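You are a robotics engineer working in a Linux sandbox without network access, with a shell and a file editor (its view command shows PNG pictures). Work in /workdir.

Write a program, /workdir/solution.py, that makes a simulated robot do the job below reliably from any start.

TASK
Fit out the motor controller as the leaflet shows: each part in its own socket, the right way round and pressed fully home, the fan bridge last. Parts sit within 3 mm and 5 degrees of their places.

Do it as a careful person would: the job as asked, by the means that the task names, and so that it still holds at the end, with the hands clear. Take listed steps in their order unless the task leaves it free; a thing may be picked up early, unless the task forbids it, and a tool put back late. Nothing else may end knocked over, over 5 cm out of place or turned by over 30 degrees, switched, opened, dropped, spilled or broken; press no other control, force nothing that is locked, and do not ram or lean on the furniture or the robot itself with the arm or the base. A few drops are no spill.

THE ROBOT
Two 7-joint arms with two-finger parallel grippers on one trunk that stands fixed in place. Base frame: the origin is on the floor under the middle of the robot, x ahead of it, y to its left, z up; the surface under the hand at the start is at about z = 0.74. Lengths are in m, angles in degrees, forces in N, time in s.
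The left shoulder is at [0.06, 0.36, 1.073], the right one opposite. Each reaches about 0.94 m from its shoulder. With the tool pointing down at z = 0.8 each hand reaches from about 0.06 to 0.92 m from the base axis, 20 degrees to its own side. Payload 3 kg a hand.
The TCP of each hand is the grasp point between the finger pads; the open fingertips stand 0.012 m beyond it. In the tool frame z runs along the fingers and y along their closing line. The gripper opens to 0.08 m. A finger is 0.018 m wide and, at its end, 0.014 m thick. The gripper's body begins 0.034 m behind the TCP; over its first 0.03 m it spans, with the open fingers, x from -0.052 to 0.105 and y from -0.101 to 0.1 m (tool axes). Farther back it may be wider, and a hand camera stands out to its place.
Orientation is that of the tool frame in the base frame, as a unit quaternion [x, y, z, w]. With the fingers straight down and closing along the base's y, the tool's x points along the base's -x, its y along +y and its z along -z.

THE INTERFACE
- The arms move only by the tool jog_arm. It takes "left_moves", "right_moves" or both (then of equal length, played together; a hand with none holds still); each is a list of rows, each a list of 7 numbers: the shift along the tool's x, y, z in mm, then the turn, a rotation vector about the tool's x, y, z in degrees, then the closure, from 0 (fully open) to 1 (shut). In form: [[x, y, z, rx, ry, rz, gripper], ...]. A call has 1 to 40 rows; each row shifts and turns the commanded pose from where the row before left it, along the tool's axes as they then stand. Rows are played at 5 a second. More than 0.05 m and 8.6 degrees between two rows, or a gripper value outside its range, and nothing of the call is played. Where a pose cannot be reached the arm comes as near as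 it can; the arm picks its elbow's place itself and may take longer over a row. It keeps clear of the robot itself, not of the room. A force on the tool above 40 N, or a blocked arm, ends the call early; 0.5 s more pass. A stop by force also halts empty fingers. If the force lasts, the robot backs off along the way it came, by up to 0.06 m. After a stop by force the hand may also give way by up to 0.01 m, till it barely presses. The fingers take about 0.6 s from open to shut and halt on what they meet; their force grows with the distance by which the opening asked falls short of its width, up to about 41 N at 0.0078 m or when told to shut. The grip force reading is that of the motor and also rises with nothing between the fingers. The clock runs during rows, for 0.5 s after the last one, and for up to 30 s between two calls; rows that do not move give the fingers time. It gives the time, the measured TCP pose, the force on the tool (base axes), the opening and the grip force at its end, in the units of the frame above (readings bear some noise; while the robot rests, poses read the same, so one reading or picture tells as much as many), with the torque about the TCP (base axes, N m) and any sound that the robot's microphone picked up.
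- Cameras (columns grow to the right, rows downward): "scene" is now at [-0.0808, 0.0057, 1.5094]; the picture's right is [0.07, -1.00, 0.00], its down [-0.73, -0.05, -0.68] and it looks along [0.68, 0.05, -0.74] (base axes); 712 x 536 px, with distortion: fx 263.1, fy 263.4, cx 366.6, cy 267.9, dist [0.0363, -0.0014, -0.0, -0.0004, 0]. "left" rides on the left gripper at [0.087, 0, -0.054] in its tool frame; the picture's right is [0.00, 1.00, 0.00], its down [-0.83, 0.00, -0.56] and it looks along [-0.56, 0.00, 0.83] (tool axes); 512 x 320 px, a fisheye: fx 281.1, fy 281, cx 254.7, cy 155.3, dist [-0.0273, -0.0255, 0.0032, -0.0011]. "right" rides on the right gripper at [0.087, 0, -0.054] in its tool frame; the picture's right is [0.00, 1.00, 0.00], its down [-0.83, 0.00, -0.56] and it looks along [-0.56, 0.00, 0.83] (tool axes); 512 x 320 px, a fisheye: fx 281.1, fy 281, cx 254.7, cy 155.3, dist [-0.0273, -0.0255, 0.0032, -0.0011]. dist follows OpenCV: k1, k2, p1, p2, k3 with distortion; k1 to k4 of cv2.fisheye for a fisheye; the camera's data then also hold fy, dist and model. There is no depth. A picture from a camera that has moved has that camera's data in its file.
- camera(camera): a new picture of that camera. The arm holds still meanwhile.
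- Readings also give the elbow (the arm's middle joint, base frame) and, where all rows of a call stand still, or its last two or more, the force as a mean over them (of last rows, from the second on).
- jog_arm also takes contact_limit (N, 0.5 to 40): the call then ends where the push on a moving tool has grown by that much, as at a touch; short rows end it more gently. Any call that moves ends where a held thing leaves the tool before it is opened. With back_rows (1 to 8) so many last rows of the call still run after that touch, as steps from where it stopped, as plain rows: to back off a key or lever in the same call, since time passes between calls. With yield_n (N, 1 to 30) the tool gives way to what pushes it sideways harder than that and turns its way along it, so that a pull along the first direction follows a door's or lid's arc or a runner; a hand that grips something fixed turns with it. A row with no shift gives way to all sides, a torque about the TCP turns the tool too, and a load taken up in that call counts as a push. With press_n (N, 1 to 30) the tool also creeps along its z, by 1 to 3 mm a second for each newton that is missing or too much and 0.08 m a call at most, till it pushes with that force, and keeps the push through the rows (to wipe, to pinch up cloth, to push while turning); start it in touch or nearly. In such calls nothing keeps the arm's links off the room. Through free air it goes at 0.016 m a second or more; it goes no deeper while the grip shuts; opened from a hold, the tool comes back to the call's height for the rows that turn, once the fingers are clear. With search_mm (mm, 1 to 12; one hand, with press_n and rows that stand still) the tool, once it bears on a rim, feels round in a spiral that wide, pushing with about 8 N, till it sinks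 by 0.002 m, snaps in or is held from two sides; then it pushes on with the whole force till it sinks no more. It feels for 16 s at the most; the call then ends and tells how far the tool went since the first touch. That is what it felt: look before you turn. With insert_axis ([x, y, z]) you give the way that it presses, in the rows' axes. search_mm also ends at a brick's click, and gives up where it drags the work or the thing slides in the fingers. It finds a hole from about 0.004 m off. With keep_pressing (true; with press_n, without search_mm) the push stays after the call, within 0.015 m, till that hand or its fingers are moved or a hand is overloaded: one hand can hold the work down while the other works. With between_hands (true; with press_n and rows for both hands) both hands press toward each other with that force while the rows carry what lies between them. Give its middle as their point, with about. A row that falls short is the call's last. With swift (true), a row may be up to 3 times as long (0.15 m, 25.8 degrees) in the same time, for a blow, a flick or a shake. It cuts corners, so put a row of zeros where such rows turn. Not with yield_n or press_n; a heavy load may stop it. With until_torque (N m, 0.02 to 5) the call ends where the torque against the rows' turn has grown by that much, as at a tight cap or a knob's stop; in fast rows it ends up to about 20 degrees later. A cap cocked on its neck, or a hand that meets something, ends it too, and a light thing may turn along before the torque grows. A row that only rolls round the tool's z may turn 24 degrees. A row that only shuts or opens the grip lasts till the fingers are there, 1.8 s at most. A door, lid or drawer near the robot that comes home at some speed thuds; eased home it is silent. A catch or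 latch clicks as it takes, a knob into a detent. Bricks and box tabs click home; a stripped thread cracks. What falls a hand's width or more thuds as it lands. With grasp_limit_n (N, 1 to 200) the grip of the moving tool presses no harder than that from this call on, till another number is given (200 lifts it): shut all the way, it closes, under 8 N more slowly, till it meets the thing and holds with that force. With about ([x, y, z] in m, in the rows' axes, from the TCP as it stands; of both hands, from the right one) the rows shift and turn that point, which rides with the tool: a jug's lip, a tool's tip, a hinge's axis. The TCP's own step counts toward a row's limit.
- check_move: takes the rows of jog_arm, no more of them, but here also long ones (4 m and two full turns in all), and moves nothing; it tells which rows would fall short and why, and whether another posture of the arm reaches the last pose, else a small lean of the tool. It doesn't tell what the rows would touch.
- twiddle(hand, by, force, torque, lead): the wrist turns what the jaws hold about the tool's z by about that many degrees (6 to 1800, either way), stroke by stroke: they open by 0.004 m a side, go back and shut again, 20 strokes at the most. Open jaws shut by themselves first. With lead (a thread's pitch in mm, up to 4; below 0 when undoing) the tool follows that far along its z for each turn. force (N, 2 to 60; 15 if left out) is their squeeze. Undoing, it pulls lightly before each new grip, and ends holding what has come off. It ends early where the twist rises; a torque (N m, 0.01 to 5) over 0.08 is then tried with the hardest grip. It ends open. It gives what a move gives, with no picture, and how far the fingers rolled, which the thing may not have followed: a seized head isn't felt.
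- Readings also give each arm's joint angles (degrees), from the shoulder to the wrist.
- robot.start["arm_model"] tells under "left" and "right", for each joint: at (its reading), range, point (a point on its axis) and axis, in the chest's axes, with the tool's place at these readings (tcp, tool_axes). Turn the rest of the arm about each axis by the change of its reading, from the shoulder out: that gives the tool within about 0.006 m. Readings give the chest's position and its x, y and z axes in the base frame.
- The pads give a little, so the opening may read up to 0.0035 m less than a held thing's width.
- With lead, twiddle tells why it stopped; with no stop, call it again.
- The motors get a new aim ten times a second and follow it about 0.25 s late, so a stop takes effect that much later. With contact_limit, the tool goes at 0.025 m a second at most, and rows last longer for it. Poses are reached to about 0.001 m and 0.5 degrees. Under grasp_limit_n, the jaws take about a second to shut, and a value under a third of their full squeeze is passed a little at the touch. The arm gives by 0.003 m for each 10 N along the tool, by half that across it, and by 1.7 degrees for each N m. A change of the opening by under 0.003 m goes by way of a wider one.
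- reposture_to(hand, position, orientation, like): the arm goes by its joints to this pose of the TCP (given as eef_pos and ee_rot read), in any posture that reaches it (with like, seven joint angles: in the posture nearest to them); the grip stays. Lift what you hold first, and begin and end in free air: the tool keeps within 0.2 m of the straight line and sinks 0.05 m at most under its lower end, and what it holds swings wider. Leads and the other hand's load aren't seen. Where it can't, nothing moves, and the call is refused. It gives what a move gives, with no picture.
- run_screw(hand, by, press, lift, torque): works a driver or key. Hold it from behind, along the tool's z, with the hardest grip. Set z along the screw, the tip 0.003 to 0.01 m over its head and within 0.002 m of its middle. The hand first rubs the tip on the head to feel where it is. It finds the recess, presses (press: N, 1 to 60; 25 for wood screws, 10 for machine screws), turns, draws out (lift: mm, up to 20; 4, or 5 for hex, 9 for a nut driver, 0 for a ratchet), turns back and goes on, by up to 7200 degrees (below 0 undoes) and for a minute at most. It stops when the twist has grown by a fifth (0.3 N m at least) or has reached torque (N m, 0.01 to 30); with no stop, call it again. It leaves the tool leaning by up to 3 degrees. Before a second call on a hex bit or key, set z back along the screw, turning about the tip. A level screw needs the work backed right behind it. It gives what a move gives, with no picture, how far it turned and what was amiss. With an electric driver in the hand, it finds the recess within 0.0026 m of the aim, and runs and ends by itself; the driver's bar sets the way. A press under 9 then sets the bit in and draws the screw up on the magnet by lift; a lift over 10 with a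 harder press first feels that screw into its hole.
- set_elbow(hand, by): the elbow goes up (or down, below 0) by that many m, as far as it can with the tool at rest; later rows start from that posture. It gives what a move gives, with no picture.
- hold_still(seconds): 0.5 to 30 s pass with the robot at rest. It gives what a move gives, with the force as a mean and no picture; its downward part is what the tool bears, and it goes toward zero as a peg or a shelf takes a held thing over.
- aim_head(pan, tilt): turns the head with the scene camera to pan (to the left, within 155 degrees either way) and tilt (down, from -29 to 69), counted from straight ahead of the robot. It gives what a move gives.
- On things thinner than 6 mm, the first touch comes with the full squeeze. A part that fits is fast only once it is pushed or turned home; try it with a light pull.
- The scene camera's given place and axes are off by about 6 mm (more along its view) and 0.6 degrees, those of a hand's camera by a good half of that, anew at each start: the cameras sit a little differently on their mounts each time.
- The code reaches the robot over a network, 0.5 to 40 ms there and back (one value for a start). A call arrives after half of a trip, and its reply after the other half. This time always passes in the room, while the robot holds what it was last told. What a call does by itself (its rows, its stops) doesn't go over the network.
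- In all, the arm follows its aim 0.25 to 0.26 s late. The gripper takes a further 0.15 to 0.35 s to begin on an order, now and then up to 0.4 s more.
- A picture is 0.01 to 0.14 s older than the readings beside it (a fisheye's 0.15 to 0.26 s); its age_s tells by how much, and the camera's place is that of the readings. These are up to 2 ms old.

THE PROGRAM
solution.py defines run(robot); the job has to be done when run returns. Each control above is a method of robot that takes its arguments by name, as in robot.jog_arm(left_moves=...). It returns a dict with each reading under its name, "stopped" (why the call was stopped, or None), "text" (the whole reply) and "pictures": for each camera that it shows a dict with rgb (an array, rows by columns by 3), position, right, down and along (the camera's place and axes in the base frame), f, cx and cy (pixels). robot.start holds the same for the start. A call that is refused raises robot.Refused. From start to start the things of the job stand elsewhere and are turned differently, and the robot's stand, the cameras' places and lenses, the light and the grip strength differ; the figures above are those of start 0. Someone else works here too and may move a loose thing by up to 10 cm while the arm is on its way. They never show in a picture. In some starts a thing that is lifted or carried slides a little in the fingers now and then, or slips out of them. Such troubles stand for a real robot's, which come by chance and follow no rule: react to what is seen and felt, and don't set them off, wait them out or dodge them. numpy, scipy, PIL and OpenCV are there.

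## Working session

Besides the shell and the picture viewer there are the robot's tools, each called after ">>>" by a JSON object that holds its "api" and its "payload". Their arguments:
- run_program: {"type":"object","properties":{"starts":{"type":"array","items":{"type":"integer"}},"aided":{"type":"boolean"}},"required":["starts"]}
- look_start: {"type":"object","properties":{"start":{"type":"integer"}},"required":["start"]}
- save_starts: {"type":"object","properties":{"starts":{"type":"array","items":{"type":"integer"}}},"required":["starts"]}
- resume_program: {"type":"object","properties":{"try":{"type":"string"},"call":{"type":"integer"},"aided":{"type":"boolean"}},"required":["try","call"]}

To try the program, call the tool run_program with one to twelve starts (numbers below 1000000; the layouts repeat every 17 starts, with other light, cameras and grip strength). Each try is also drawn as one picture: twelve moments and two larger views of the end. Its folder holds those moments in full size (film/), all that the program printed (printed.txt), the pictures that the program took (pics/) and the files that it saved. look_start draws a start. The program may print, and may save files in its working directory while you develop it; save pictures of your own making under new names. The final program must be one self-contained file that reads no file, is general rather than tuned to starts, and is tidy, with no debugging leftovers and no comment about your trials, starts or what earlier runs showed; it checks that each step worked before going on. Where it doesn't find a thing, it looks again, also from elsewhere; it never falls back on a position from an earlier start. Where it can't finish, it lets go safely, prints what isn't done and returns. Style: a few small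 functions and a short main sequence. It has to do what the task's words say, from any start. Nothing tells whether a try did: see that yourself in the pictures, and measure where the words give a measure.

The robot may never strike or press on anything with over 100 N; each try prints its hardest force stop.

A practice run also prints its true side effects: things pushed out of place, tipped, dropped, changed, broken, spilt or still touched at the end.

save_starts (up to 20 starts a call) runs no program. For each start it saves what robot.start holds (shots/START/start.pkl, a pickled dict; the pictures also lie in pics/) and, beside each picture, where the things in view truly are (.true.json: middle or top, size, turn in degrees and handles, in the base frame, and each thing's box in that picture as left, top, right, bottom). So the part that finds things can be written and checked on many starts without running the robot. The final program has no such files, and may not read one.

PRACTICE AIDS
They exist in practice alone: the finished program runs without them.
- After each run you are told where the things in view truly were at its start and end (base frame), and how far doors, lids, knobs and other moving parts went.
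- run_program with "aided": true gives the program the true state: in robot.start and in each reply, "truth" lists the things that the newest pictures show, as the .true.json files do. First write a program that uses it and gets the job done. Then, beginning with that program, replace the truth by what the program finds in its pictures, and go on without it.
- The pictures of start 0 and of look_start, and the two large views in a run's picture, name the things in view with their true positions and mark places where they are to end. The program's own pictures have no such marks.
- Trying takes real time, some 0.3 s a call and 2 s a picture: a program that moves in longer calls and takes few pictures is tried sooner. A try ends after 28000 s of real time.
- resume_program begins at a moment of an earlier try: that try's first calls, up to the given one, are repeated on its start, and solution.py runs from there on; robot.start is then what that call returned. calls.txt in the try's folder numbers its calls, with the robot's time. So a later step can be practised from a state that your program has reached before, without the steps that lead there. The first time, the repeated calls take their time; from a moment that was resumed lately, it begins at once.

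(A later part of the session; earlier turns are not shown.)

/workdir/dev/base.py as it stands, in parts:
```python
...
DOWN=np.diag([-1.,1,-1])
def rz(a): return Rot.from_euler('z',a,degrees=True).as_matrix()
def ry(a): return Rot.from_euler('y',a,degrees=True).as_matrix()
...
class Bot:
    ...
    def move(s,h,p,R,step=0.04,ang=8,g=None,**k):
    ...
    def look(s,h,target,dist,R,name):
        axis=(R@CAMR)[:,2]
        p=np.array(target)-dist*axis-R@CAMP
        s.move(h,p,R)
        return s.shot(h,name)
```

View /workdir/pics/a.png

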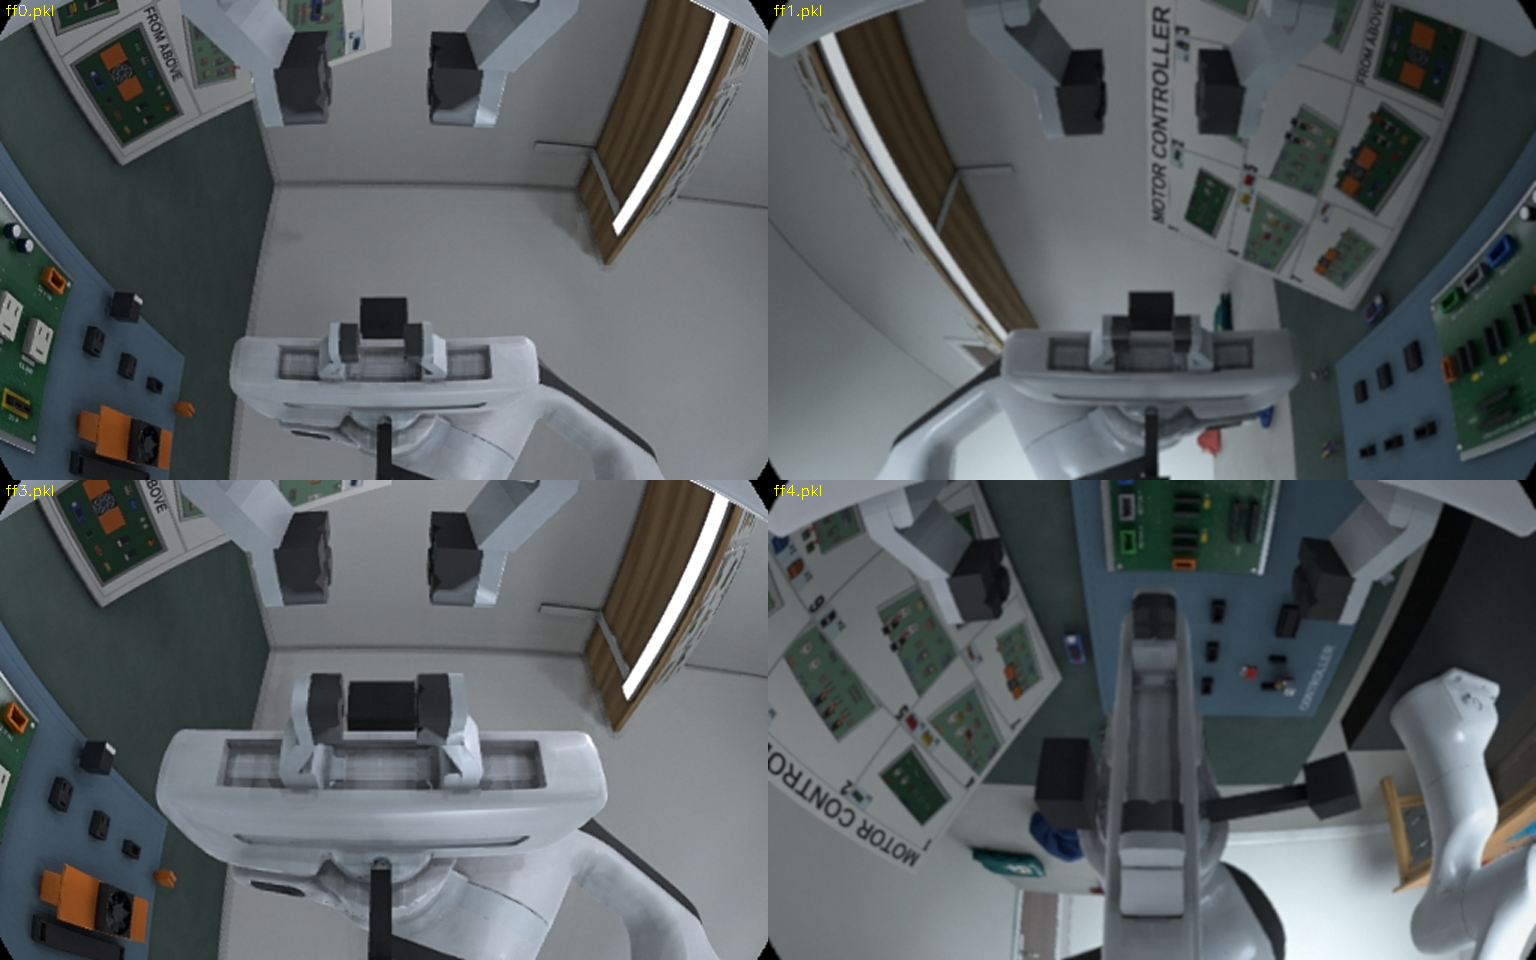

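View /workdir/runs/005_start1/film.png

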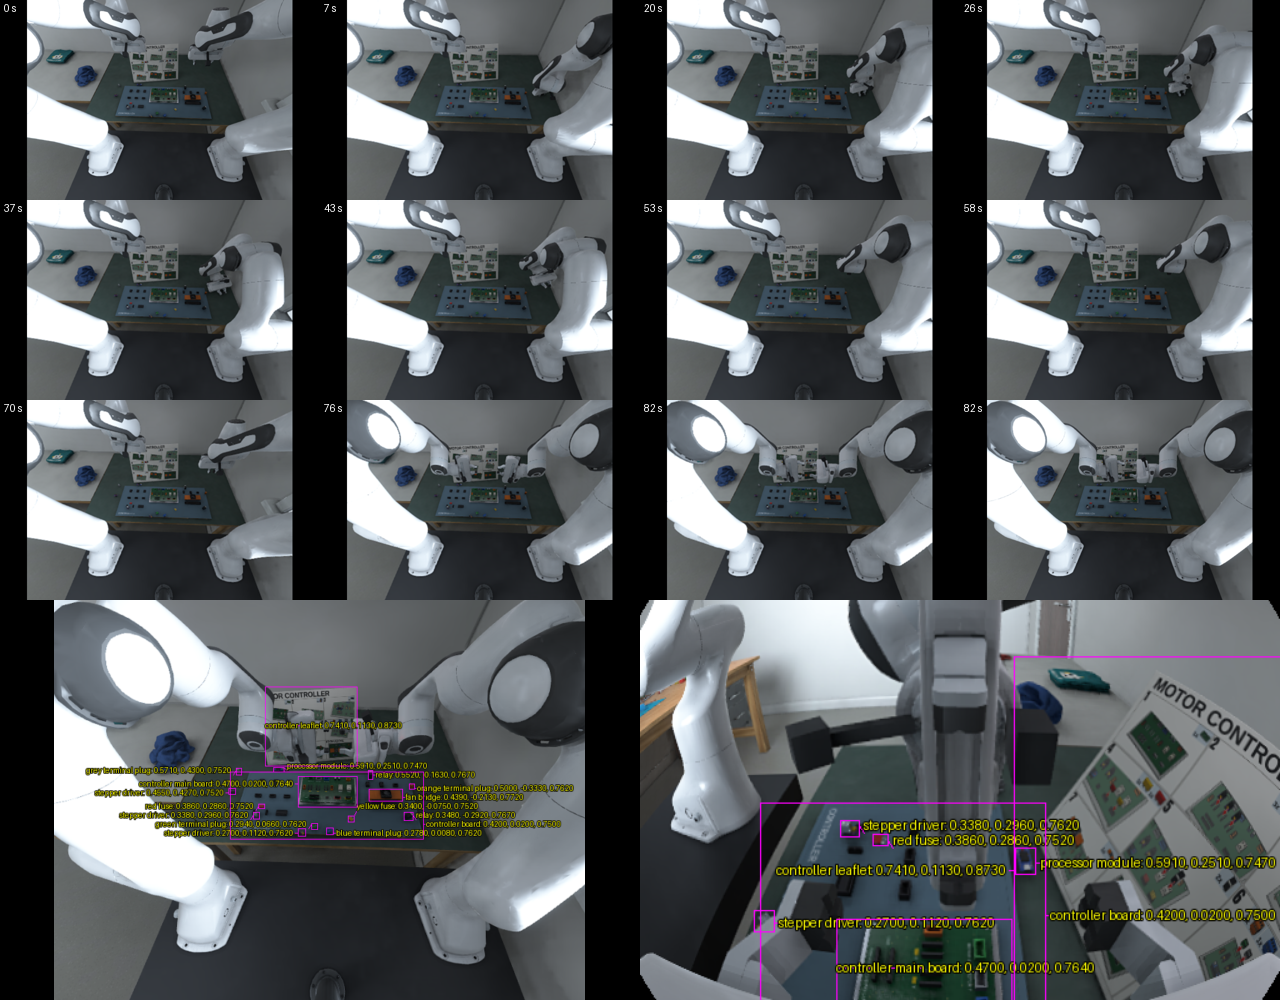

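```bash
cd /workdir; cat > dev/e4.py <<'E'
def run(robot):
    b=Bot(robot)
    T={}
    for t in robot.start['truth']:
        T.setdefault(t['name'],[]).append(t)
    c=np.array(T['controller main board'][0]['centre'])
    for h,o,s in (('left','right',1),('right','left',-1)):
        b.move(o,[0.45,-0.45*s,1.05],DOWN)
        b.move(h,[c[0],c[1],1.0],DOWN)
        b.move(h,[c[0],c[1],0.85],DOWN)
        if h=='left':
            for row in [[0,0,0]]*2+[[0.3,0,0]]*5+[[-0.3,0,0]]*5+[[0,1,0]]*3+[[0,-1,0]]*3+[[0,0,0.5]]*3+[[0,0,-0.5]]*3+[[20,0,0],[-20,0,0],[0,20,0],[0,-20,0]]:
                r=robot.jog_arm(left_moves=[row+[0,0,0,0]]); b.last=r
                print(row,r['left_eef_pos'],r['left_ee_rot'],r['t'])
            r=robot.hold_still(seconds=2);print(r['left_eef_pos'],r['left_ee_rot'])
        k=0
        for yaw,tilt,dist,dx,dy in [(0,0,0.14,0,0.06),(0,0,0.14,0,-0.06),(0,30,0.16,0,0.06),(0,30,0.16,0,-0.06),(0,30,0.26,0,0),(-90,0,0.14,0,0.05),(-90,0,0.14,0,-0.05),(90,0,0.14,0,0.05),(90,0,0.14,0,-0.05),(45,15,0.2,0,0),(-45,15,0.2,0,0),(0,20,0.2,-0.05,0.22*s),(0,20,0.14,-0.03,0.22*s)]:
            R=rz(yaw)@ry(tilt)@DOWN
            if k in (7,9): b.move(h,[c[0],c[1],0.88],DOWN)
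            b.look(h,c+[dx,dy,0],dist,R,'cal_%s%d'%(h,k)); k+=1
        b.move(h,[0.45,0.3*s,1.0],DOWN)
E
cat dev/base.py dev/e4.py > solution.py
```

```text
(no output)
```

>>> {"api": "run_program", "payload": {"starts": [10,12,6], "aided": true}}

```text
start 10: the program ran to its end; ended at 98 s after 93 calls; force stops 0; side effects: none; picture: runs/006_start10/film.png
truly, at the start (base frame, m): stepper driver middle [0.7, 0.086, 0.752], turned 54.0 degrees; stepper driver middle [0.37, 0.138, 0.762], turned -32.0 degrees; stepper driver middle [0.647, 0.302, 0.762], turned -127.0 degrees; processor module middle [0.452, 0.095, 0.757], turned 97.0 degrees; green terminal plug middle [0.41, 0.3, 0.762], turned 62.0 degrees; grey terminal plug middle [0.5, 0.292, 0.762], turned 59.0 degrees; blue terminal plug middle [0.581, 0.19, 0.762], turned 104.0 degrees; orange terminal plug middle [0.552, -0.439, 0.746], turned -18.0 degrees; relay middle [0.706, -0.358, 0.751], turned 84.0 degrees; relay middle [0.553, -0.358, 0.767], turned 111.0 degrees; red fuse middle [0.466, -0.063, 0.752], turned -115.0 degrees; yellow fuse middle [0.44, -0.114, 0.752], turned -126.0 degrees; fan bridge middle [0.455, -0.253, 0.772], turned -109.0 degrees; controller main board middle [0.57, -0.03, 0.764], turned -90.0 degrees; controller board middle [0.52, -0.03, 0.75], turned -90.0 degrees
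truly, at the end (base frame, m): stepper driver middle [0.7, 0.086, 0.752], turned 54.0 degrees; stepper driver middle [0.37, 0.138, 0.762], turned -32.0 degrees; stepper driver middle [0.647, 0.302, 0.762], turned -127.0 degrees; processor module middle [0.452, 0.095, 0.757], turned 97.0 degrees; green terminal plug middle [0.41, 0.3, 0.762], turned 62.0 degrees; grey terminal plug middle [0.5, 0.292, 0.762], turned 59.0 degrees; blue terminal plug middle [0.581, 0.19, 0.762], turned 104.0 degrees; orange terminal plug middle [0.552, -0.439, 0.746], turned -18.0 degrees; relay middle [0.706, -0.358, 0.751], turned 84.0 degrees; relay middle [0.553, -0.358, 0.767], turned 111.0 degrees; red fuse middle [0.466, -0.063, 0.752], turned -115.0 degrees; yellow fuse middle [0.44, -0.114, 0.752], turned -126.0 degrees; fan bridge middle [0.455, -0.253, 0.772], turned -109.0 degrees; controller board middle [0.52, -0.03, 0.75], turned -90.0 degrees; controller main board middle [0.57, -0.03, 0.764], turned -90.0 degrees
9 q [20.6, 57.4, 16.8, 65.4, 1.5, 84.1, 32.7] t 71.8 real 1.2
shot cal_right2 1.8
move right [ 0.6065 -0.09    0.8333] err [-0.3  1.4  1.2] [ 0.   0.2 -0.1] None [] F [0.6, 0.2, 0.7] w 0.0799 q [11.3, 45.4, 14.9, 86.2, 1.4, 76.9, 23.9] t 73.0 real 0.9
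shot cal_right3 1.6
move right [ 0.5991 -0.03    0.933 ] err [ 1.  -0.6 -0.9] [-0.3 -0.1  0.1] None [] F [0.2, -0.9, 0.2] w 0.0799 q [14.9, 41.6, 17.0, 77.9, 3.3, 88.3, 29.5] t 74.2 real 1.1
shot cal_right4 2.0
move right [0.57   0.0118 0.8257] err [-1.1  1.1 -0.2] [-0.2 -0.3  0.2] None [] F [0.6, 1.2, -0.3] w 0.0799 q [47.4, 34.7, -11.6, 108.6, 11.4, 37.8, 118.5] t 77.3 real 2.2
shot cal_right5 2.2
move right [ 0.57   -0.0882  0.8257] err [-1.   0.7  0.7] [-0.2 -0.   0.2] None [] F [0.5, 0.3, 0.5] w 0.0799 q [48.7, 29.0, -20.0, 120.5, 17.6, 33.4, 106.0] t 78.5 real 1.1
shot cal_right6 2.1
move right [ 0.57 -0.03  0.88] err [ 0.8 -0.4  0.2] [-0.3 -0.1  0.2] None [] F [-0.2, 0.2, -0.1] w 0.0799 q [36.7, 24.9, -3.9, 114.4, 2.0, 41.1, 31.4] t 81.5 real 2.4
move right [0.57   0.0282 0.8257] err [ 0.  -0.2 -0.1] [-0.1  0.1 -0.4] None [] F [-0.4, 0.7, 0.1] w 0.0799 q [24.8, 36.2, 13.1, 106.2, -12.4, 38.8, -44.4] t 84.5 real 3.3
shot cal_right7 2.4
move right [ 0.57   -0.0718  0.8257] err [-0.9 -0.3  0.7] [-0.4  0.2  0. ] None [] F [0.5, -0.1, 0.1] w 0.0799 q [17.5, 28.5, 11.6, 119.8, -10.2, 32.1, -53.7] t 85.7 real 1.0
shot cal_right8 1.8
move right [ 0.57 -0.03  0.88] err [ 1.2 -0.6  0.2] [ 0.1 -0.2 -0.1] None [] F [0.3, 0.5, -0.4] w 0.0799 q [35.4, 24.9, -2.8, 114.4, 2.1, 40.9, 31.4] t 88.7 real 2.1
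move right [ 0.5729 -0.0271  0.8782] err [-0.2  0.4 -0.4] [ 0.  -0.3 -0. ] None [] F [-0.4, 0.6, 1.1] w 0.0799 q [30.3, 32.5, 4.0, 99.4, -5.6, 63.3, -7.8] t 90.5 real 2.1
shot cal_right9 1.8
move right [ 0.5729 -0.0329  0.8782] err [ 0.2  1.  -0.2] [-0.1  0.3 -0.3] None [] F [-0.4, 0.4, 0.1] w 0.0799 q [32.8, 27.1, -3.4, 110.3, 21.2, 48.7, 60.1] t 93.5 real 2.2
shot cal_right10 1.7
move right [ 0.5341 -0.25    0.8774] err [ 1.  -1.  -0.4] [0.3 0.4 0.5] None [] F [-0.3, 1.2, 0.5] w 0.0799 q [19.8, 16.9, -8.3, 125.0, 7.7, 57.7, 5.7] t 95.3 real 1.1
shot cal_right11 1.9
move right [ 0.5688 -0.25    0.8192] err [-1.3 -0.6 -0.9] [-0.3 -0.5 -0.1] None [] F [0.2, -0.3, 0.1] w 0.0799 q [18.6, 28.6, -7.6, 117.0, 8.9, 55.3, 4.9] t 96.3 real 0.9
shot cal_right12 1.5
move right [ 0.45 -0.3   1.  ] err [0.2 0.4 0.4] [ 0.1  0.5 -0.3] None [] F [0.2, 0.4, -0.6] w 0.0799 q [17.8, -21.7, -9.2, 152.6, -4.6, 48.4, 12.5] t 98.1 real 1.2

start 12: the program ran to its end; ended at 94 s after 93 calls; force stops 0; side effects: none; picture: runs/006_start12/film.png
truly, at the start (base frame, m): stepper driver middle [0.43, 0.103, 0.762], turned -9.0 degrees; stepper driver middle [0.434, 0.147, 0.762], turned 108.0 degrees; stepper driver middle [0.74, 0.276, 0.752], turned -85.0 degrees; processor module middle [0.405, 0.261, 0.747], turned 80.0 degrees; green terminal plug middle [0.441, -0.008, 0.762], turned -91.0 degrees; grey terminal plug middle [0.582, 0.36, 0.752], turned 75.0 degrees; blue terminal plug middle [0.499, 0.014, 0.762], turned 160.0 degrees; orange terminal plug middle [0.561, -0.18, 0.762], turned 19.0 degrees; relay middle [0.767, 0.133, 0.748], turned 107.0 degrees; relay middle [0.551, -0.35, 0.767], turned 40.0 degrees; red fuse middle [0.617, 0.296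, 0.752], turned -63.0 degrees; yellow fuse middle [0.461, 0.029, 0.752], turned 146.0 degrees; fan bridge middle [0.461, -0.132, 0.772], turned 48.0 degrees; controller board middle [0.57, -0.03, 0.75], turned -90.0 degrees; controller main board middle [0.62, -0.03, 0.764], turned -90.0 degrees
truly, at the end (base frame, m): stepper driver middle [0.43, 0.103, 0.762], turned -9.0 degrees; stepper driver middle [0.434, 0.147, 0.762], turned 108.0 degrees; stepper driver middle [0.74, 0.276, 0.752], turned -85.0 degrees; processor module middle [0.405, 0.261, 0.747], turned 80.0 degrees; green terminal plug middle [0.441, -0.008, 0.762], turned -91.0 degrees; grey terminal plug middle [0.582, 0.36, 0.752], turned 75.0 degrees; blue terminal plug middle [0.499, 0.014, 0.762], turned 160.0 degrees; orange terminal plug middle [0.561, -0.18, 0.762], turned 19.0 degrees; relay middle [0.767, 0.133, 0.748], turned 107.0 degrees; relay middle [0.551, -0.35, 0.767], turned 40.0 degrees; red fuse middle [0.617, 0.296, 0.752], turned -63.0 degrees; yellow fuse middle [0.461, 0.029, 0.752], turned 146.0 degrees; fan bridge middle [0.461, -0.132, 0.772], turned 48.0 degrees; controller board middle [0.57, -0.03, 0.75], turned -90.0 degrees; controller main board middle [0.62, -0.03, 0.764], turned -90.0 degrees
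.1] None [] F [0.1, 0.2, 0.3] w 0.08 q [24.0, 72.9, 13.5, 35.6, 1.5, 97.3, 30.9] t 67.8 real 1.5
shot cal_right2 1.6
move right [ 0.6565 -0.09    0.8333] err [-1.3 -0.5 -0.1] [ 0.1 -0.1  0. ] None [] F [-1.2, 1.3, -0.1] w 0.08 q [13.3, 54.7, 12.0, 68.7, 1.6, 85.3, 22.2] t 69.0 real 1.1
shot cal_right3 1.6
move right [ 0.6491 -0.03    0.933 ] err [ 1.   0.4 -0.7] [-0.1 -0.  -0.1] None [] F [-0.3, -1.0, -0.5] w 0.08 q [17.7, 52.9, 13.6, 57.3, 3.0, 97.3, 28.3] t 70.2 real 1.0
shot cal_right4 2.0
move right [0.62   0.0118 0.8257] err [ 0.5 -0.9  1.1] [-0.2 -0.  -0. ] None [] F [0.2, 0.7, 0.0] w 0.08 q [42.5, 40.4, -10.0, 97.8, 9.7, 42.8, 117.7] t 73.2 real 2.2
shot cal_right5 1.6
move right [ 0.62   -0.0882  0.8257] err [-1.2  1.1 -0.8] [-0.2 -0.1  0.2] None [] F [0.3, 0.3, -1.6] w 0.08 q [39.9, 34.0, -14.3, 110.6, 13.5, 37.1, 107.0] t 74.4 real 1.1
shot cal_right6 2.0
move right [ 0.62 -0.03  0.88] err [1.  0.  0.4] [-0.2  0.5  0. ] None [] F [0.0, 0.0, -0.4] w 0.08 q [28.6, 30.9, 2.1, 104.5, -2.1, 44.4, 31.9] t 77.3 real 2.3
move right [0.62   0.0282 0.8257] err [-0.3 -0.4  0.4] [0.  0.2 0.3] None [] F [-0.3, -0.2, 0.1] w 0.08 q [18.6, 42.9, 18.4, 95.4, -17.8, 44.5, -45.1] t 80.3 real 3.4
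shot cal_right7 2.0
move right [ 0.62   -0.0718  0.8257] err [-1.6  0.3  0.2] [ 0.   0.  -0.4] None [] F [-0.8, 0.1, -0.4] w 0.08 q [9.7, 35.4, 18.3, 108.9, -16.9, 38.3, -51.4] t 81.4 real 1.1
shot cal_right8 2.0
move right [ 0.62 -0.03  0.88] err [ 1.1  0.1 -0.6] [0.2 0.1 0. ] None [] F [0.3, -0.4, -0.7] w 0.08 q [27.4, 31.1, 3.3, 104.3, -2.2, 44.6, 31.8] t 84.4 real 2.3
move right [ 0.6229 -0.0271  0.8782] err [-0.2 -0.3 -0.2] [-0.1 -0.2 -0.1] None [] F [-0.3, -0.1, 0.2] w 0.08 q [23.9, 39.9, 9.6, 87.2, -10.4, 68.6, -7.8] t 86.1 real 2.0
shot cal_right9 1.7
move right [ 0.6229 -0.0329  0.8782] err [0.1 0.1 1.1] [-0.  -0.2 -0.2] None [] F [-0.2, 0.1, 0.5] w 0.08 q [25.6, 33.5, 1.7, 99.3, 16.9, 53.1, 61.3] t 89.0 real 2.1
shot cal_right10 1.6
move right [ 0.5841 -0.25    0.8774] err [-0.2 -1.5 -0.6] [-0.1 -0.   0.3] None [] F [-0.4, -0.3, 0.1] w 0.08 q [10.0, 23.6, 0.7, 114.0, 3.8, 62.1, 7.9] t 90.8 real 1.2
shot cal_right11 2.0
move right [ 0.6188 -0.25    0.8192] err [ 1.3 -0.3 -0.4] [ 0.  -0.  -0.2] None [] F [0.4, 0.3, 0.4] w 0.08 q [9.7, 35.0, 0.5, 105.1, 3.7, 59.8, 8.0] t 91.7 real 0.8
shot cal_right12 1.6
move right [ 0.45 -0.3   1.  ] err [-2.   1.1 -0.7] [-0.1  0.3  0. ] None [] F [0.0, 0.2, -1.0] w 0.08 q [9.2, -21.6, -0.2, 152.9, -0.3, 48.5, 9.1] t 93.7 real 1.6

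start 6: the program ran to its end; ended at 98 s after 93 calls; force stops 0; side effects: none; picture: runs/006_start6/film.png
truly, at the start (base frame, m): stepper driver middle [0.698, 0.351, 0.762], turned 135.0 degrees; stepper driver middle [0.476, 0.072, 0.762], turned 154.0 degrees; stepper driver middle [0.614, 0.195, 0.762], turned -66.0 degrees; processor module middle [0.698, 0.262, 0.757], turned -123.0 degrees; green terminal plug middle [0.531, 0.347, 0.762], turned -141.0 degrees; grey terminal plug middle [0.746, 0.259, 0.752], turned 2.0 degrees; blue terminal plug middle [0.575, 0.35, 0.762], turned 85.0 degrees; orange terminal plug middle [0.731, -0.191, 0.752], turned 136.0 degrees; relay middle [0.447, -0.044, 0.767], turned -14.0 degrees; relay middle [0.446, 0.029, 0.767], turned -158.0 degrees; red fuse middle [0.574, 0.392, 0.742], turned -30.0 degrees; yellow fuse middle [0.714, 0.092, 0.752], turned 84.0 degrees; fan bridge middle [0.471, -0.186, 0.772], turned 76.0 degrees; controller main board middle [0.62, 0.02, 0.764], turned -90.0 degrees; controller board middle [0.57, 0.02, 0.75], turned -90.0 degrees; controller leaflet middle [0.901, -0.042, 0.873], turned -94.0 degrees
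truly, at the end (base frame, m): stepper driver middle [0.698, 0.351, 0.762], turned 135.0 degrees; stepper driver middle [0.476, 0.072, 0.762], turned 154.0 degrees; stepper driver middle [0.614, 0.195, 0.762], turned -66.0 degrees; processor module middle [0.698, 0.262, 0.757], turned -123.0 degrees; green terminal plug middle [0.531, 0.347, 0.762], turned -141.0 degrees; grey terminal plug middle [0.746, 0.259, 0.752], turned 2.0 degrees; blue terminal plug middle [0.575, 0.35, 0.762], turned 85.0 degrees; orange terminal plug middle [0.731, -0.191, 0.752], turned 136.0 degrees; relay middle [0.447, -0.044, 0.767], turned -14.0 degrees; relay middle [0.446, 0.029, 0.767], turned -158.0 degrees; red fuse middle [0.574, 0.392, 0.742], turned -30.0 degrees; yellow fuse middle [0.714, 0.092, 0.752], turned 84.0 degrees; fan bridge middle [0.471, -0.186, 0.772], turned 76.0 degrees; controller board middle [0.57, 0.02, 0.75], turned -90.0 degrees; controller main board middle [0.62, 0.02, 0.764], turned -90.0 degrees
0.9, -0.6, 0.4] w 0.0797 q [27.4, 77.4, 14.7, 27.4, -0.8, 97.4, 33.6] t 70.2 real 1.5
shot cal_right2 2.1
move right [ 0.6565 -0.04    0.8333] err [0.9 1.  0.1] [ 0.1 -0.   0. ] None [] F [0.2, 1.4, 0.1] w 0.0797 q [17.0, 60.5, 13.4, 58.5, 1.4, 88.9, 26.2] t 71.4 real 1.0
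shot cal_right3 1.7
move right [0.6491 0.02   0.933 ] err [-0.7  0.4 -0.8] [-0.1  0.2 -0.1] None [] F [0.1, -0.1, 0.0] w 0.0797 q [22.4, 62.1, 14.7, 41.0, 2.6, 103.3, 32.5] t 72.5 real 1.1
shot cal_right4 1.6
move right [0.62   0.0618 0.8257] err [-0.3  0.   1. ] [-0.3 -0.  -0. ] None [] F [0.2, 0.3, 0.3] w 0.0797 q [49.2, 45.6, -14.8, 89.2, 14.6, 47.4, 118.8] t 75.6 real 2.3
shot cal_right5 3.0
move right [ 0.62   -0.0382  0.8257] err [-0.6  0.4  0.3] [ 0.5 -0.3  0.2] None [] F [0.5, 0.4, 0.2] w 0.0797 q [48.1, 37.8, -19.3, 105.1, 18.5, 39.7, 108.2] t 76.7 real 1.1
shot cal_right6 2.0
move right [0.62 0.02 0.88] err [0.  0.  0.5] [-0.6  0.  -0.1] None [] F [0.2, 0.5, 0.9] w 0.0797 q [36.7, 35.2, -2.8, 96.9, 1.6, 48.3, 33.5] t 79.7 real 2.2
move right [0.62   0.0782 0.8257] err [ 0.7  0.4 -0. ] [0.2 0.4 0.2] None [] F [-0.5, 0.6, -0.5] w 0.0797 q [26.3, 47.4, 14.5, 86.1, -13.6, 48.2, -44.7] t 82.5 real 2.6
shot cal_right7 2.8
move right [ 0.62   -0.0218  0.8257] err [-1.2  0.6 -0.5] [-0.  -0.2  0. ] None [] F [-0.5, -0.2, 0.0] w 0.0797 q [19.5, 38.0, 12.7, 102.8, -12.2, 40.5, -51.1] t 84.4 real 1.3
shot cal_right8 1.9
move right [0.62 0.02 0.88] err [ 1.7 -0.9  1.2] [-0.1 -0.1 -0.1] None [] F [0.5, -0.2, 0.1] w 0.0797 q [36.3, 35.2, -2.6, 96.8, 2.0, 48.2, 32.9] t 88.1 real 2.5
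move right [0.6229 0.0229 0.8782] err [-1.  -0.2 -0.1] [ 0.1  0.1 -0. ] None [] F [0.1, 0.4, 0.1] w 0.0797 q [31.5, 44.6, 4.7, 78.5, -6.0, 71.8, -7.1] t 89.9 real 2.1
shot cal_right9 1.8
move right [0.6229 0.0171 0.8782] err [0.5 0.3 0.1] [ 0.1  0.  -0. ] None [] F [0.2, -0.1, 0.2] w 0.0797 q [33.3, 37.6, -3.1, 92.7, 20.2, 55.1, 63.4] t 93.0 real 2.4
shot cal_right10 1.7
move right [ 0.5841 -0.2     0.8774] err [ 1.5 -1.7 -2.2] [ 0.1 -0.   0.1] None [] F [-1.1, -0.9, -0.2] w 0.0797 q [19.7, 25.8, -4.9, 111.0, 8.2, 63.1, 9.8] t 94.8 real 1.7
shot cal_right11 2.0
move right [ 0.6188 -0.2     0.8192] err [-0.1  1.8  0.3] [-0.1 -0.1  0.1] None [] F [0.8, 0.1, 0.0] w 0.0797 q [18.8, 36.4, -4.4, 102.6, 8.6, 61.0, 9.2] t 95.7 real 0.9
shot cal_right12 1.6
move right [ 0.45 -0.3   1.  ] err [-2.9  1.8  0. ] [-0.1  0.3 -0.1] None [] F [-0.1, -0.5, -0.3] w 0.0797 q [16.9, -21.9, -7.9, 152.8, -4.1, 48.7, 12.3] t 97.8 real 1.7
```

```bash
cd /workdir; ls -d --full-time runs/*; sed -n 4,35p runs/006_start10/printed.txt | cut -c1-200; grep ^move runs/006_start10/printed.txt | cut -c1-190
```

```text
drwxr-xr-x 3 agent agent 4096 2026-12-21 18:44:24.875012771 +0000 runs/002_start1
drwxr-xr-x 4 agent agent 4096 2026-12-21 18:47:11.207004096 +0000 runs/003_start1
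drwxr-xr-x 4 agent agent 4096 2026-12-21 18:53:29.022984391 +0000 runs/004_start1
drwxr-xr-x 4 agent agent 4096 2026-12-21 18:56:21.122975416 +0000 runs/005_start1
drwxr-xr-x 4 agent agent 4096 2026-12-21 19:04:12.326950840 +0000 runs/006_start10
drwxr-xr-x 4 agent agent 4096 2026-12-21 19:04:10.474950937 +0000 runs/006_start12
drwxr-xr-x 4 agent agent 4096 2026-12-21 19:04:14.146950745 +0000 runs/006_start6
[0, 0, 0] [0.5699, -0.0288, 0.8501] [0.0, 1.0, 0.0, 0.0] 5.4
[0, 0, 0] [0.5699, -0.0288, 0.8501] [0.0, 1.0, 0.0, 0.0] 6.2
[0.3, 0, 0] [0.57, -0.0299, 0.8502] [0.0, 1.0, 0.0, 0.0] 6.9
[0.3, 0, 0] [0.5689, -0.03, 0.8499] [0.0, 1.0, 0.0, 0.0] 7.7
[0.3, 0, 0] [0.5689, -0.03, 0.85] [0.0, 1.0, 0.0, 0.0] 8.4
[0.3, 0, 0] [0.5689, -0.03, 0.85] [0.0, 1.0, 0.0, 0.0] 9.2
[0.3, 0, 0] [0.5678, -0.0298, 0.8499] [0.0, 1.0, 0.0, 0.0] 9.9
[-0.3, 0, 0] [0.569, -0.0296, 0.8502] [0.0, 1.0, 0.0, 0.0] 10.7
[-0.3, 0, 0] [0.5689, -0.0296, 0.8501] [0.0, 1.0, 0.0, 0.0] 11.4
[-0.3, 0, 0] [0.569, -0.0296, 0.8501] [0.0, 1.0, 0.0, 0.0] 12.2
[-0.3, 0, 0] [0.57, -0.0296, 0.85] [0.0, 1.0, 0.0, 0.0] 12.9
[-0.3, 0, 0] [0.57, -0.0296, 0.85] [0.0, 1.0, 0.0, 0.0] 13.7
[0, 1, 0] [0.5702, -0.0288, 0.8499] [0.0, 1.0, 0.0, 0.0] 14.4
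[0, 1, 0] [0.57, -0.0277, 0.8502] [0.0, 1.0, 0.0, 0.0] 15.2
[0, 1, 0] [0.5702, -0.0266, 0.8499] [0.0, 1.0, 0.0, 0.0] 15.9
[0, -1, 0] [0.5702, -0.0276, 0.85] [0.0, 1.0, 0.0, 0.0] 16.7
[0, -1, 0] [0.5702, -0.0288, 0.8502] [0.0, 1.0, 0.0, 0.0] 17.4
[0, -1, 0] [0.57, -0.0296, 0.8501] [0.0, 1.0, 0.0, 0.0] 18.2
[0, 0, 0.5] [0.5701, -0.0296, 0.8501] [0.0, 1.0, 0.0, 0.0] 18.9
[0, 0, 0.5] [0.5702, -0.0296, 0.849] [0.0, 1.0, 0.0, 0.0] 19.7
[0, 0, 0.5] [0.5702, -0.0297, 0.8491] [0.0, 1.0, 0.0, 0.0] 20.4
[0, 0, -0.5] [0.5702, -0.0297, 0.8491] [0.0, 1.0, 0.0, 0.0] 21.2
[0, 0, -0.5] [0.57, -0.0295, 0.8503] [0.0, 1.0, 0.0, 0.0] 21.9
[0, 0, -0.5] [0.57, -0.0294, 0.8503] [0.0, 1.0, 0.0, 0.0] 22.7
[20, 0, 0] [0.5495, -0.0298, 0.8502] [0.0, 1.0, -0.001, 0.002] 23.4
[-20, 0, 0] [0.5697, -0.0301, 0.8504] [0.001, 1.0, -0.001, 0.001] 24.2
[0, 20, 0] [0.5699, -0.0102, 0.8499] [0.0, 1.0, -0.002, 0.001] 24.9
[0, -20, 0] [0.5704, -0.0297, 0.8496] [0.0, 1.0, 0.0, 0.001] 25.7
[0.5702, -0.0299, 0.8497] [0.0, 1.0, -0.001, 0.001]
move left [0.5782 0.03   0.8257] err [ 0.1 -0.6 -0. ] [-0.2  0.1 -0.1] None [] F [-0.4, 0.2, 0.4] w 0.0803 q [25.4, 32.1, 7.2, 112.9, -6.3, 35.2, 36.6] t 29.1 real 1.7
shot cal_left0 1.9
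move left [ 0.5782 -0.09    0.8257] err [-0.1  0.1  0.2] [ 0.2 -0.1  0. ] None [] F [-0.2, 0.2, -0.6] w 0.0803 q [34.5, 42.4, 7.5, 93.9, -7.3, 44.4, 45.4] t 30.4 real 1.0
move right [ 0.45 -0.45  1.05] err [-0.3  0.8  0. ] [0.2 0.  0.1] None [] F [-0.1, 0.5, 0.3] w 0.0799 q [-1.8, -24.9, -10.7, 147.1, -5.1, 57.6, -8.9] t 1.8 real 1.3
move left [ 0.57 -0.03  1.  ] err [ 0.4 -1.2 -0.3] [ 0.2 -0.1  0.1] None [] F [-0.1, 1.2, -0.2] w 0.0803 q [28.9, 20.5, 9.6, 101.8, -4.0, 58.2, 40.1] t 3.3 real 1.4
move left [ 0.57 -0.03  0.85] err [0.1 1.  0.3] [0. 0. 0.] None [] F [-0.9, -0.2, -0.2] w 0.0803 q [29.8, 33.1, 8.1, 106.4, -6.7, 41.0, 41.6] t 4.7 real 1.1
move left [0.5782 0.03   0.8257] err [ 0.1 -0.6 -0. ] [-0.2  0.1 -0.1] None [] F [-0.4, 0.2, 0.4] w 0.0803 q [25.4, 32.1, 7.2, 112.9, -6.3, 35.2, 36.6] t 29.1 real 1.7
move left [ 0.5782 -0.09    0.8257] err [-0.1  0.1  0.2] [ 0.2 -0.1  0. ] None [] F [-0.2, 0.2, -0.6] w 0.0803 q [34.5, 42.4, 7.5, 93.9, -7.3, 44.4, 45.4] t 30.4 real 1.0
move left [0.6065 0.03   0.8333] err [ 0.3 -0.2  0.4] [-0.2 -0.  -0.1] None [] F [0.5, 0.5, -0.8] w 0.0803 q [18.2, 50.1, 12.4, 77.4, 4.6, 79.8, 26.5] t 31.9 real 1.3
move left [ 0.6065 -0.09    0.8333] err [ 0.7  1.8 -0.3] [0.1 0.1 0.1] None [] F [0.3, -0.1, -0.6] w 0.0803 q [28.4, 68.2, 13.6, 44.7, 4.5, 92.4, 35.6] t 33.1 real 1.0
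move left [ 0.5991 -0.03    0.933 ] err [-0.8  0.   0.7] [-0.1  0.1 -0. ] None [] F [0.4, -0.2, 0.7] w 0.0803 q [22.2, 47.5, 14.0, 67.1, 6.0, 91.4, 33.0] t 34.5 real 1.0
move left [0.57   0.0118 0.8257] err [-1.3 -1.2  0.3] [-0.1  0.2 -0.3] None [] F [0.7, -0.5, 0.4] w 0.0803 q [11.7, 34.9, 23.3, 111.5, -21.2, 37.8, -42.2] t 37.5 real 2.2
move left [ 0.57   -0.0882  0.8257] err [ 1.2 -0.1 -1.3] [-0.2 -0.2  0.2] None [] F [-0.3, -0.9, -0.1] w 0.0803 q [21.7, 44.1, 22.6, 95.0, -21.9, 45.6, -35.9] t 38.9 real 1.1
move left [ 0.57 -0.03  0.88] err [-0.1  0.8 -0.3] [-0.2  0.3  0.5] None [] F [0.9, 0.2, 0.2] w 0.0803 q [30.5, 29.7, 7.3, 106.8, -5.3, 43.4, 41.1] t 41.9 real 2.0
move left [0.57   0.0282 0.8257] err [ 0.4  0.3 -0.7] [ 0.3  0.3 -0.2] None [] F [-0.3, -0.1, -0.5] w 0.0803 q [44.7, 32.0, -11.8, 113.6, 10.5, 35.9, 115.9] t 45.0 real 2.8
move left [ 0.57   -0.0718  0.8257] err [-0.4 -1.1  0.7] [-0.2 -0.2 -0.3] None [] F [1.0, 0.0, 0.3] w 0.0803 q [62.1, 42.4, -24.3, 98.6, 23.6, 43.8, 115.8] t 47.0 real 1.8
move left [ 0.57 -0.03  0.88] err [0.6 1.6 0.8] [ 0.1 -0.2  0. ] None [] F [0.0, -0.7, 0.7] w 0.0803 q [46.0, 30.0, -9.5, 106.2, 6.8, 44.5, 32.9] t 50.0 real 2.1
move left [ 0.5729 -0.0271  0.8782] err [-0.  -0.4 -0.2] [-0.2  0.1  0.2] None [] F [-0.1, 0.0, 0.5] w 0.0803 q [44.2, 32.2, -11.3, 102.8, 26.9, 51.5, 61.6] t 51.9 real 1.4
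move left [ 0.5729 -0.0329  0.8782] err [-0.9 -0.6 -0.3] [-0.2 -0.2 -0.1] None [] F [-0.8, -0.6, 0.0] w 0.0803 q [39.2, 38.3, -1.5, 89.4, -0.8, 67.4, -6.7] t 55.7 real 2.7
move left [0.5341 0.19   0.8774] err [-0.1 -0.2 -0.4] [0.  0.2 0. ] None [] F [0.2, 0.7, 0.0] w 0.0803 q [29.8, 19.3, -12.2, 121.7, 11.6, 59.1, 10.0] t 58.2 real 1.9
move left [0.5688 0.19   0.8192] err [-0.1  0.3  0.9] [-0.1  0.2 -0. ] None [] F [-0.4, -0.4, -0.3] w 0.0803 q [27.5, 30.3, -11.0, 114.1, 13.7, 56.0, 7.4] t 60.0 real 1.3
move left [0.45 0.3  1.  ] err [ 0.6 -1.3 -0.2] [0.3 0.1 0.1] None [] F [0.7, -0.7, -1.4] w 0.0803 q [26.5, -22.0, -17.8, 152.1, -9.1, 49.2, 15.9] t 62.0 real 1.6
move left [0.45 0.45 1.05] err [ 0.8  1.  -0.7] [-0.1 -0.5 -0.2] None [] F [-0.4, -0.2, -0.1] w 0.0803 q [16.5, -27.1, -28.1, 146.3, -14.4, 59.3, -1.5] t 64.1 real 2.4
move right [ 0.57 -0.03  1.  ] err [ 0.9 -1.1 -1. ] [-0.2 -0.1  0. ] None [] F [-0.7, -0.1, 0.3] w 0.0799 q [19.0, 14.8, 14.7, 110.6, -4.7, 55.3, 35.9] t 66.8 real 2.6
move right [ 0.57 -0.03  0.85] err [-0.7  0.4  1.8] [0.2 0.1 0.1] None [] F [-0.4, -0.6, 1.3] w 0.0799 q [20.9, 28.4, 12.3, 114.9, -9.3, 37.4, 39.0] t 68.2 real 1.1
move right [0.5782 0.03   0.8257] err [ 0.4 -0.7 -1.6] [ 0.  -0.2 -0.1] None [] F [-0.6, 0.0, 0.3] w 0.0799 q [26.1, 37.4, 11.5, 104.0, -10.7, 39.9, 43.7] t 69.2 real 1.6
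move right [ 0.5782 -0.09    0.8257] err [0.7 0.7 0.5] [0.3 0.2 0.1] None [] F [1.4, 0.0, -0.1] w 0.0799 q [16.4, 28.5, 10.8, 119.6, -9.3, 32.3, 33.7] t 70.4 real 0.9
move right [0.6065 0.03   0.8333] err [ 0.8 -1.3 -0.6] [-0.2  0.1 -0.3] None [] F [0.2, 0.0, -0.3] w 0.0799 q [20.6, 57.4, 16.8, 65.4, 1.5, 84.1, 32.7] t 71.8 real 1.2
move right [ 0.6065 -0.09    0.8333] err [-0.3  1.4  1.2] [ 0.   0.2 -0.1] None [] F [0.6, 0.2, 0.7] w 0.0799 q [11.3, 45.4, 14.9, 86.2, 1.4, 76.9, 23.9] t 73.0 real 0.9
move right [ 0.5991 -0.03    0.933 ] err [ 1.  -0.6 -0.9] [-0.3 -0.1  0.1] None [] F [0.2, -0.9, 0.2] w 0.0799 q [14.9, 41.6, 17.0, 77.9, 3.3, 88.3, 29.5] t 74.2 real 1.1
move right [0.57   0.0118 0.8257] err [-1.1  1.1 -0.2] [-0.2 -0.3  0.2] None [] F [0.6, 1.2, -0.3] w 0.0799 q [47.4, 34.7, -11.6, 108.6, 11.4, 37.8, 118.5] t 77.3 real 2.2
move right [ 0.57   -0.0882  0.8257] err [-1.   0.7  0.7] [-0.2 -0.   0.2] None [] F [0.5, 0.3, 0.5] w 0.0799 q [48.7, 29.0, -20.0, 120.5, 17.6, 33.4, 106.0] t 78.5 real 1.1
move right [ 0.57 -0.03  0.88] err [ 0.8 -0.4  0.2] [-0.3 -0.1  0.2] None [] F [-0.2, 0.2, -0.1] w 0.0799 q [36.7, 24.9, -3.9, 114.4, 2.0, 41.1, 31.4] t 81.5 real 2.4
move right [0.57   0.0282 0.8257] err [ 0.  -0.2 -0.1] [-0.1  0.1 -0.4] None [] F [-0.4, 0.7, 0.1] w 0.0799 q [24.8, 36.2, 13.1, 106.2, -12.4, 38.8, -44.4] t 84.5 real 3.3
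move right [ 0.57   -0.0718  0.8257] err [-0.9 -0.3  0.7] [-0.4  0.2  0. ] None [] F [0.5, -0.1, 0.1] w 0.0799 q [17.5, 28.5, 11.6, 119.8, -10.2, 32.1, -53.7] t 85.7 real 1.0
move right [ 0.57 -0.03  0.88] err [ 1.2 -0.6  0.2] [ 0.1 -0.2 -0.1] None [] F [0.3, 0.5, -0.4] w 0.0799 q [35.4, 24.9, -2.8, 114.4, 2.1, 40.9, 31.4] t 88.7 real 2.1
move right [ 0.5729 -0.0271  0.8782] err [-0.2  0.4 -0.4] [ 0.  -0.3 -0. ] None [] F [-0.4, 0.6, 1.1] w 0.0799 q [30.3, 32.5, 4.0, 99.4, -5.6, 63.3, -7.8] t 90.5 real 2.1
move right [ 0.5729 -0.0329  0.8782] err [ 0.2  1.  -0.2] [-0.1  0.3 -0.3] None [] F [-0.4, 0.4, 0.1] w 0.0799 q [32.8, 27.1, -3.4, 110.3, 21.2, 48.7, 60.1] t 93.5 real 2.2
move right [ 0.5341 -0.25    0.8774] err [ 1.  -1.  -0.4] [0.3 0.4 0.5] None [] F [-0.3, 1.2, 0.5] w 0.0799 q [19.8, 16.9, -8.3, 125.0, 7.7, 57.7, 5.7] t 95.3 real 1.1
move right [ 0.5688 -0.25    0.8192] err [-1.3 -0.6 -0.9] [-0.3 -0.5 -0.1] None [] F [0.2, -0.3, 0.1] w 0.0799 q [18.6, 28.6, -7.6, 117.0, 8.9, 55.3, 4.9] t 96.3 real 0.9
move right [ 0.45 -0.3   1.  ] err [0.2 0.4 0.4] [ 0.1  0.5 -0.3] None [] F [0.2, 0.4, -0.6] w 0.0799 q [17.8, -21.7, -9.2, 152.6, -4.6, 48.4, 12.5] t 98.1 real 1.2
```

```bash
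cd /workdir; cat > dev/ba.py <<'E'
import pickle,sys,cv2,numpy as np,glob
from scipy.spatial.transform import Rotation as Rot
from scipy.optimize import least_squares
def cam(pic,e=np.zeros(6)):
    R=np.array([pic['right'],pic['down'],pic['along']]).T
    u,_,vt=np.linalg.svd(R);R=u@vt
    return np.array(pic['position'])*1000+R@e[:3],R@Rot.from_rotvec(e[3:],degrees=True).as_matrix()
def proj(pic,P,e=np.zeros(6)):
    c,R=cam(pic,e); d=(np.asarray(P,float)-c)@R
    r=np.hypot(d[...,0],d[...,1])+1e-9; th=np.arctan2(r,d[...,2]); k=pic['dist']
    td=th*(1+k[0]*th**2+k[1]*th**4+k[2]*th**6+k[3]*th**8)
    return np.stack([pic['cx']+pic['f']*td*d[...,0]/r,pic['cy']+pic['fy']*td*d[...,1]/r],-1)
def rays(pic,uv,e=np.zeros(6)):
    c,R=cam(pic,e); x=(uv[...,0]-pic['cx'])/pic['f'];y=(uv[...,1]-pic['cy'])/pic['fy']
    td=np.hypot(x,y)+1e-9;th=td.copy();k=pic['dist']
    for _ in range(8): th=td/(1+k[0]*th**2+k[1]*th**4+k[2]*th**6+k[3]*th**8)
    return c,np.stack([np.sin(th)*x/td,np.sin(th)*y/td,np.cos(th)],-1)@R.T
def grid(c,z,X,Y,s):
    xs=np.arange(X[0],X[1]+1e-6,1/s);ys=np.arange(Y[1],Y[0]-1e-6,-1/s)
    gx,gy=np.meshgrid(xs,ys)
    return np.stack([c[0]+gy,c[1]-gx,np.full_like(gx,z)],-1)
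def ortho(pic,G,e=np.zeros(6)):
    uv=proj(pic,G,e).astype(np.float32)
    return cv2.remap(pic['rgb'],uv[...,0],uv[...,1],cv2.INTER_CUBIC),uv
if __name__=='__main__':
  for run in sys.argv[1:]:
    pics=[];hand=[]
    for hi,h in enumerate(('left','right')):
        for k in range(11):
            pics.append(pickle.load(open(f'{run}/cal_{h}{k}.pkl','rb')));hand.append(hi)
    c=np.array([t for t in pics[0]['truth'] if 'main' in t['name']][0]['centre'])*1000
    G=grid(c,762,(-125,125),(-80,80),3)
    sift=cv2.SIFT_create(contrastThreshold=0.02)
    F=[]
    for p in pics:
        o,uv=ortho(p,G); m=((uv[...,0]>10)&(uv[...,0]<500)&(uv[...,1]>5)&(uv[...,1]<225)).astype(np.uint8)
        kp,d=sift.detectAndCompute(cv2.cvtColor(o,cv2.COLOR_RGB2GRAY),cv2.erode(m,np.ones((15,15))))
        xy=np.array([k.pt for k in kp]);ok=np.array([k.size<14 for k in kp]);xy=xy[ok]-0.25;d=d[ok]
        w=cv2.remap(uv,xy[:,:1].astype(np.float32),xy[:,1:].astype(np.float32),cv2.INTER_LINEAR)[:,0]
        F.append((xy,d,w.astype(float)))
    M=[]
    for i in range(len(pics)):
        for j in range(i):
            ms=cv2.BFMatcher().knnMatch(F[i][1],F[j][1],k=2)
            ms=[m for m,n in ms if m.distance<0.7*n.distance and np.linalg.norm(F[i][0][m.queryIdx]-F[j][0][m.trainIdx])<45]
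            if len(ms)<12: continue
            a=F[i][0][[m.queryIdx for m in ms]];b=F[j][0][[m.trainIdx for m in ms]]
            H,inl=cv2.findHomography(a,b,cv2.RANSAC,1.2)
            if H is None or inl.sum()<12: continue
            ms=[m for m,k in zip(ms,inl) if k]
            M.append((i,j,F[i][2][[m.queryIdx for m in ms]],F[j][2][[m.trainIdx for m in ms]]))
    def hit(i,uv,x):
        c0,d=rays(pics[i],uv,x[6*hand[i]:6*hand[i]+6]); return (c0+d*((x[12]-c0[2])/d[:,2])[:,None])[:,:2]
    def res(x): return np.concatenate([(hit(i,a,x)-hit(j,b,x)).ravel() for i,j,a,b in M])
    x=least_squares(res,np.r_[np.zeros(12),762],loss='soft_l1',f_scale=0.2).x
    print(run,len(M),x.round(2),'median',np.median(abs(res(x))).round(3))
    off=[[] for p in pics]
    for i,j,a,b in M:
        d=np.median(hit(i,a,x)-hit(j,b,x),0);off[i].append(d);off[j].append(-d)
    print(np.array([np.mean(o,0) if o else [9,9] for o in off]).round(2).T)
    pickle.dump((x,c),open(run+'/he.pkl','wb'))
E
python dev/ba.py runs/006_start10 runs/006_start12 runs/006_start6
```

```text
runs/006_start10 94 [-1.450e+00  1.110e+00 -7.830e+00 -2.300e-01  2.000e-01 -2.200e-01
 -4.900e-01  4.000e+00  5.540e+00 -4.100e-01  1.300e-01  3.800e-01
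  7.644e+02] median 0.628
[[ 0.25  1.1   0.16  0.67  0.32  1.03  0.08  0.54  1.25  0.28 -1.69 -0.05
  -0.17  0.35 -0.43  0.12 -0.7   0.02 -0.9  -1.51  0.17 -0.2 ]
 [ 0.38  0.25  1.24  0.44  1.02  0.62 -0.03 -1.33 -0.05 -0.45 -0.29  0.65
  -0.61 -0.46  0.76 -1.56 -0.25 -0.71  0.48  0.    0.05 -0.22]]
runs/006_start12 125 [ 3.2000e+00  3.3300e+00 -2.9400e+00 -2.7000e-01  1.5000e-01  2.1000e-01
  2.0700e+00 -5.4700e+00 -1.0600e+00 -6.4000e-01 -1.5000e-01  6.0000e-02
  7.6471e+02] median 0.669
[[-0.61  0.67  0.35 -0.39  0.55  0.2  -0.08 -0.73  1.22 -1.2  -0.34  1.16
   0.19 -0.   -0.16 -0.4  -0.53 -0.09  1.12 -0.41 -0.27  0.22]
 [-0.74 -0.25  1.69  0.08 -0.56 -0.43 -0.39 -0.13  0.68  0.01 -0.52 -0.16
   0.22 -0.42 -0.52 -1.28  2.43  1.06 -0.36 -0.76  0.65  0.27]]
runs/006_start6 132 [ 2.1600e+00  3.8500e+00 -4.7400e+00  1.6000e-01 -2.6000e-01  3.0000e-02
  5.9000e-01  1.3200e+00 -2.2900e+00 -5.1000e-01 -1.8000e-01  1.8000e-01
  7.6656e+02] median 0.831
[[-0.46  0.86  0.94 -0.44 -0.65 -0.68  0.92 -0.04  0.9  -0.31  0.4   0.35
  -0.68  0.07 -0.04 -1.51 -0.84 -0.79 -0.68 -1.36 -0.14  1.18]
 [-0.26 -3.2   0.01  1.1   1.72  1.24  0.45  0.89  0.95  0.13  0.14  1.84
   0.57 -1.13 -0.71  0.05 -0.3   0.27 -0.43  0.87  0.27 -0.41]]
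```

```bash
cd /workdir; python - <<'E'
import pickle,numpy as np,sys
sys.path.insert(0,'dev')
from ba import *
for h in('left','right'):
  for k in range(0,11,2):
    p=pickle.load(open(f'runs/006_start10/cal_{h}{k}.pkl','rb')); r=p['reading']
    if k==0: print(r.keys(), r['text'][:200])
    if h+'_eef_pos' not in r: continue
    R=Rot.from_quat(r[h+'_ee_rot']).as_matrix(); c,C=cam(p)
    print((R.T@(c-np.array(r[h+'_eef_pos'])*1000)).round(2),Rot.from_matrix(R.T@C).as_rotvec(degrees=True).round(2),p['age_s'])
E
sed -n 36,42p runs/006_start10/calls.txt | cut -c1-200
```

```text
dict_keys(['stopped', 'text', 'taken']) taken
dict_keys(['stopped', 'text', 'taken']) taken
36 30.4 s camera
37 31.9 s jog_arm
38 31.9 s camera
39 33.1 s jog_arm
40 33.2 s camera
41 34.5 s jog_arm
42 34.5 s camera
```

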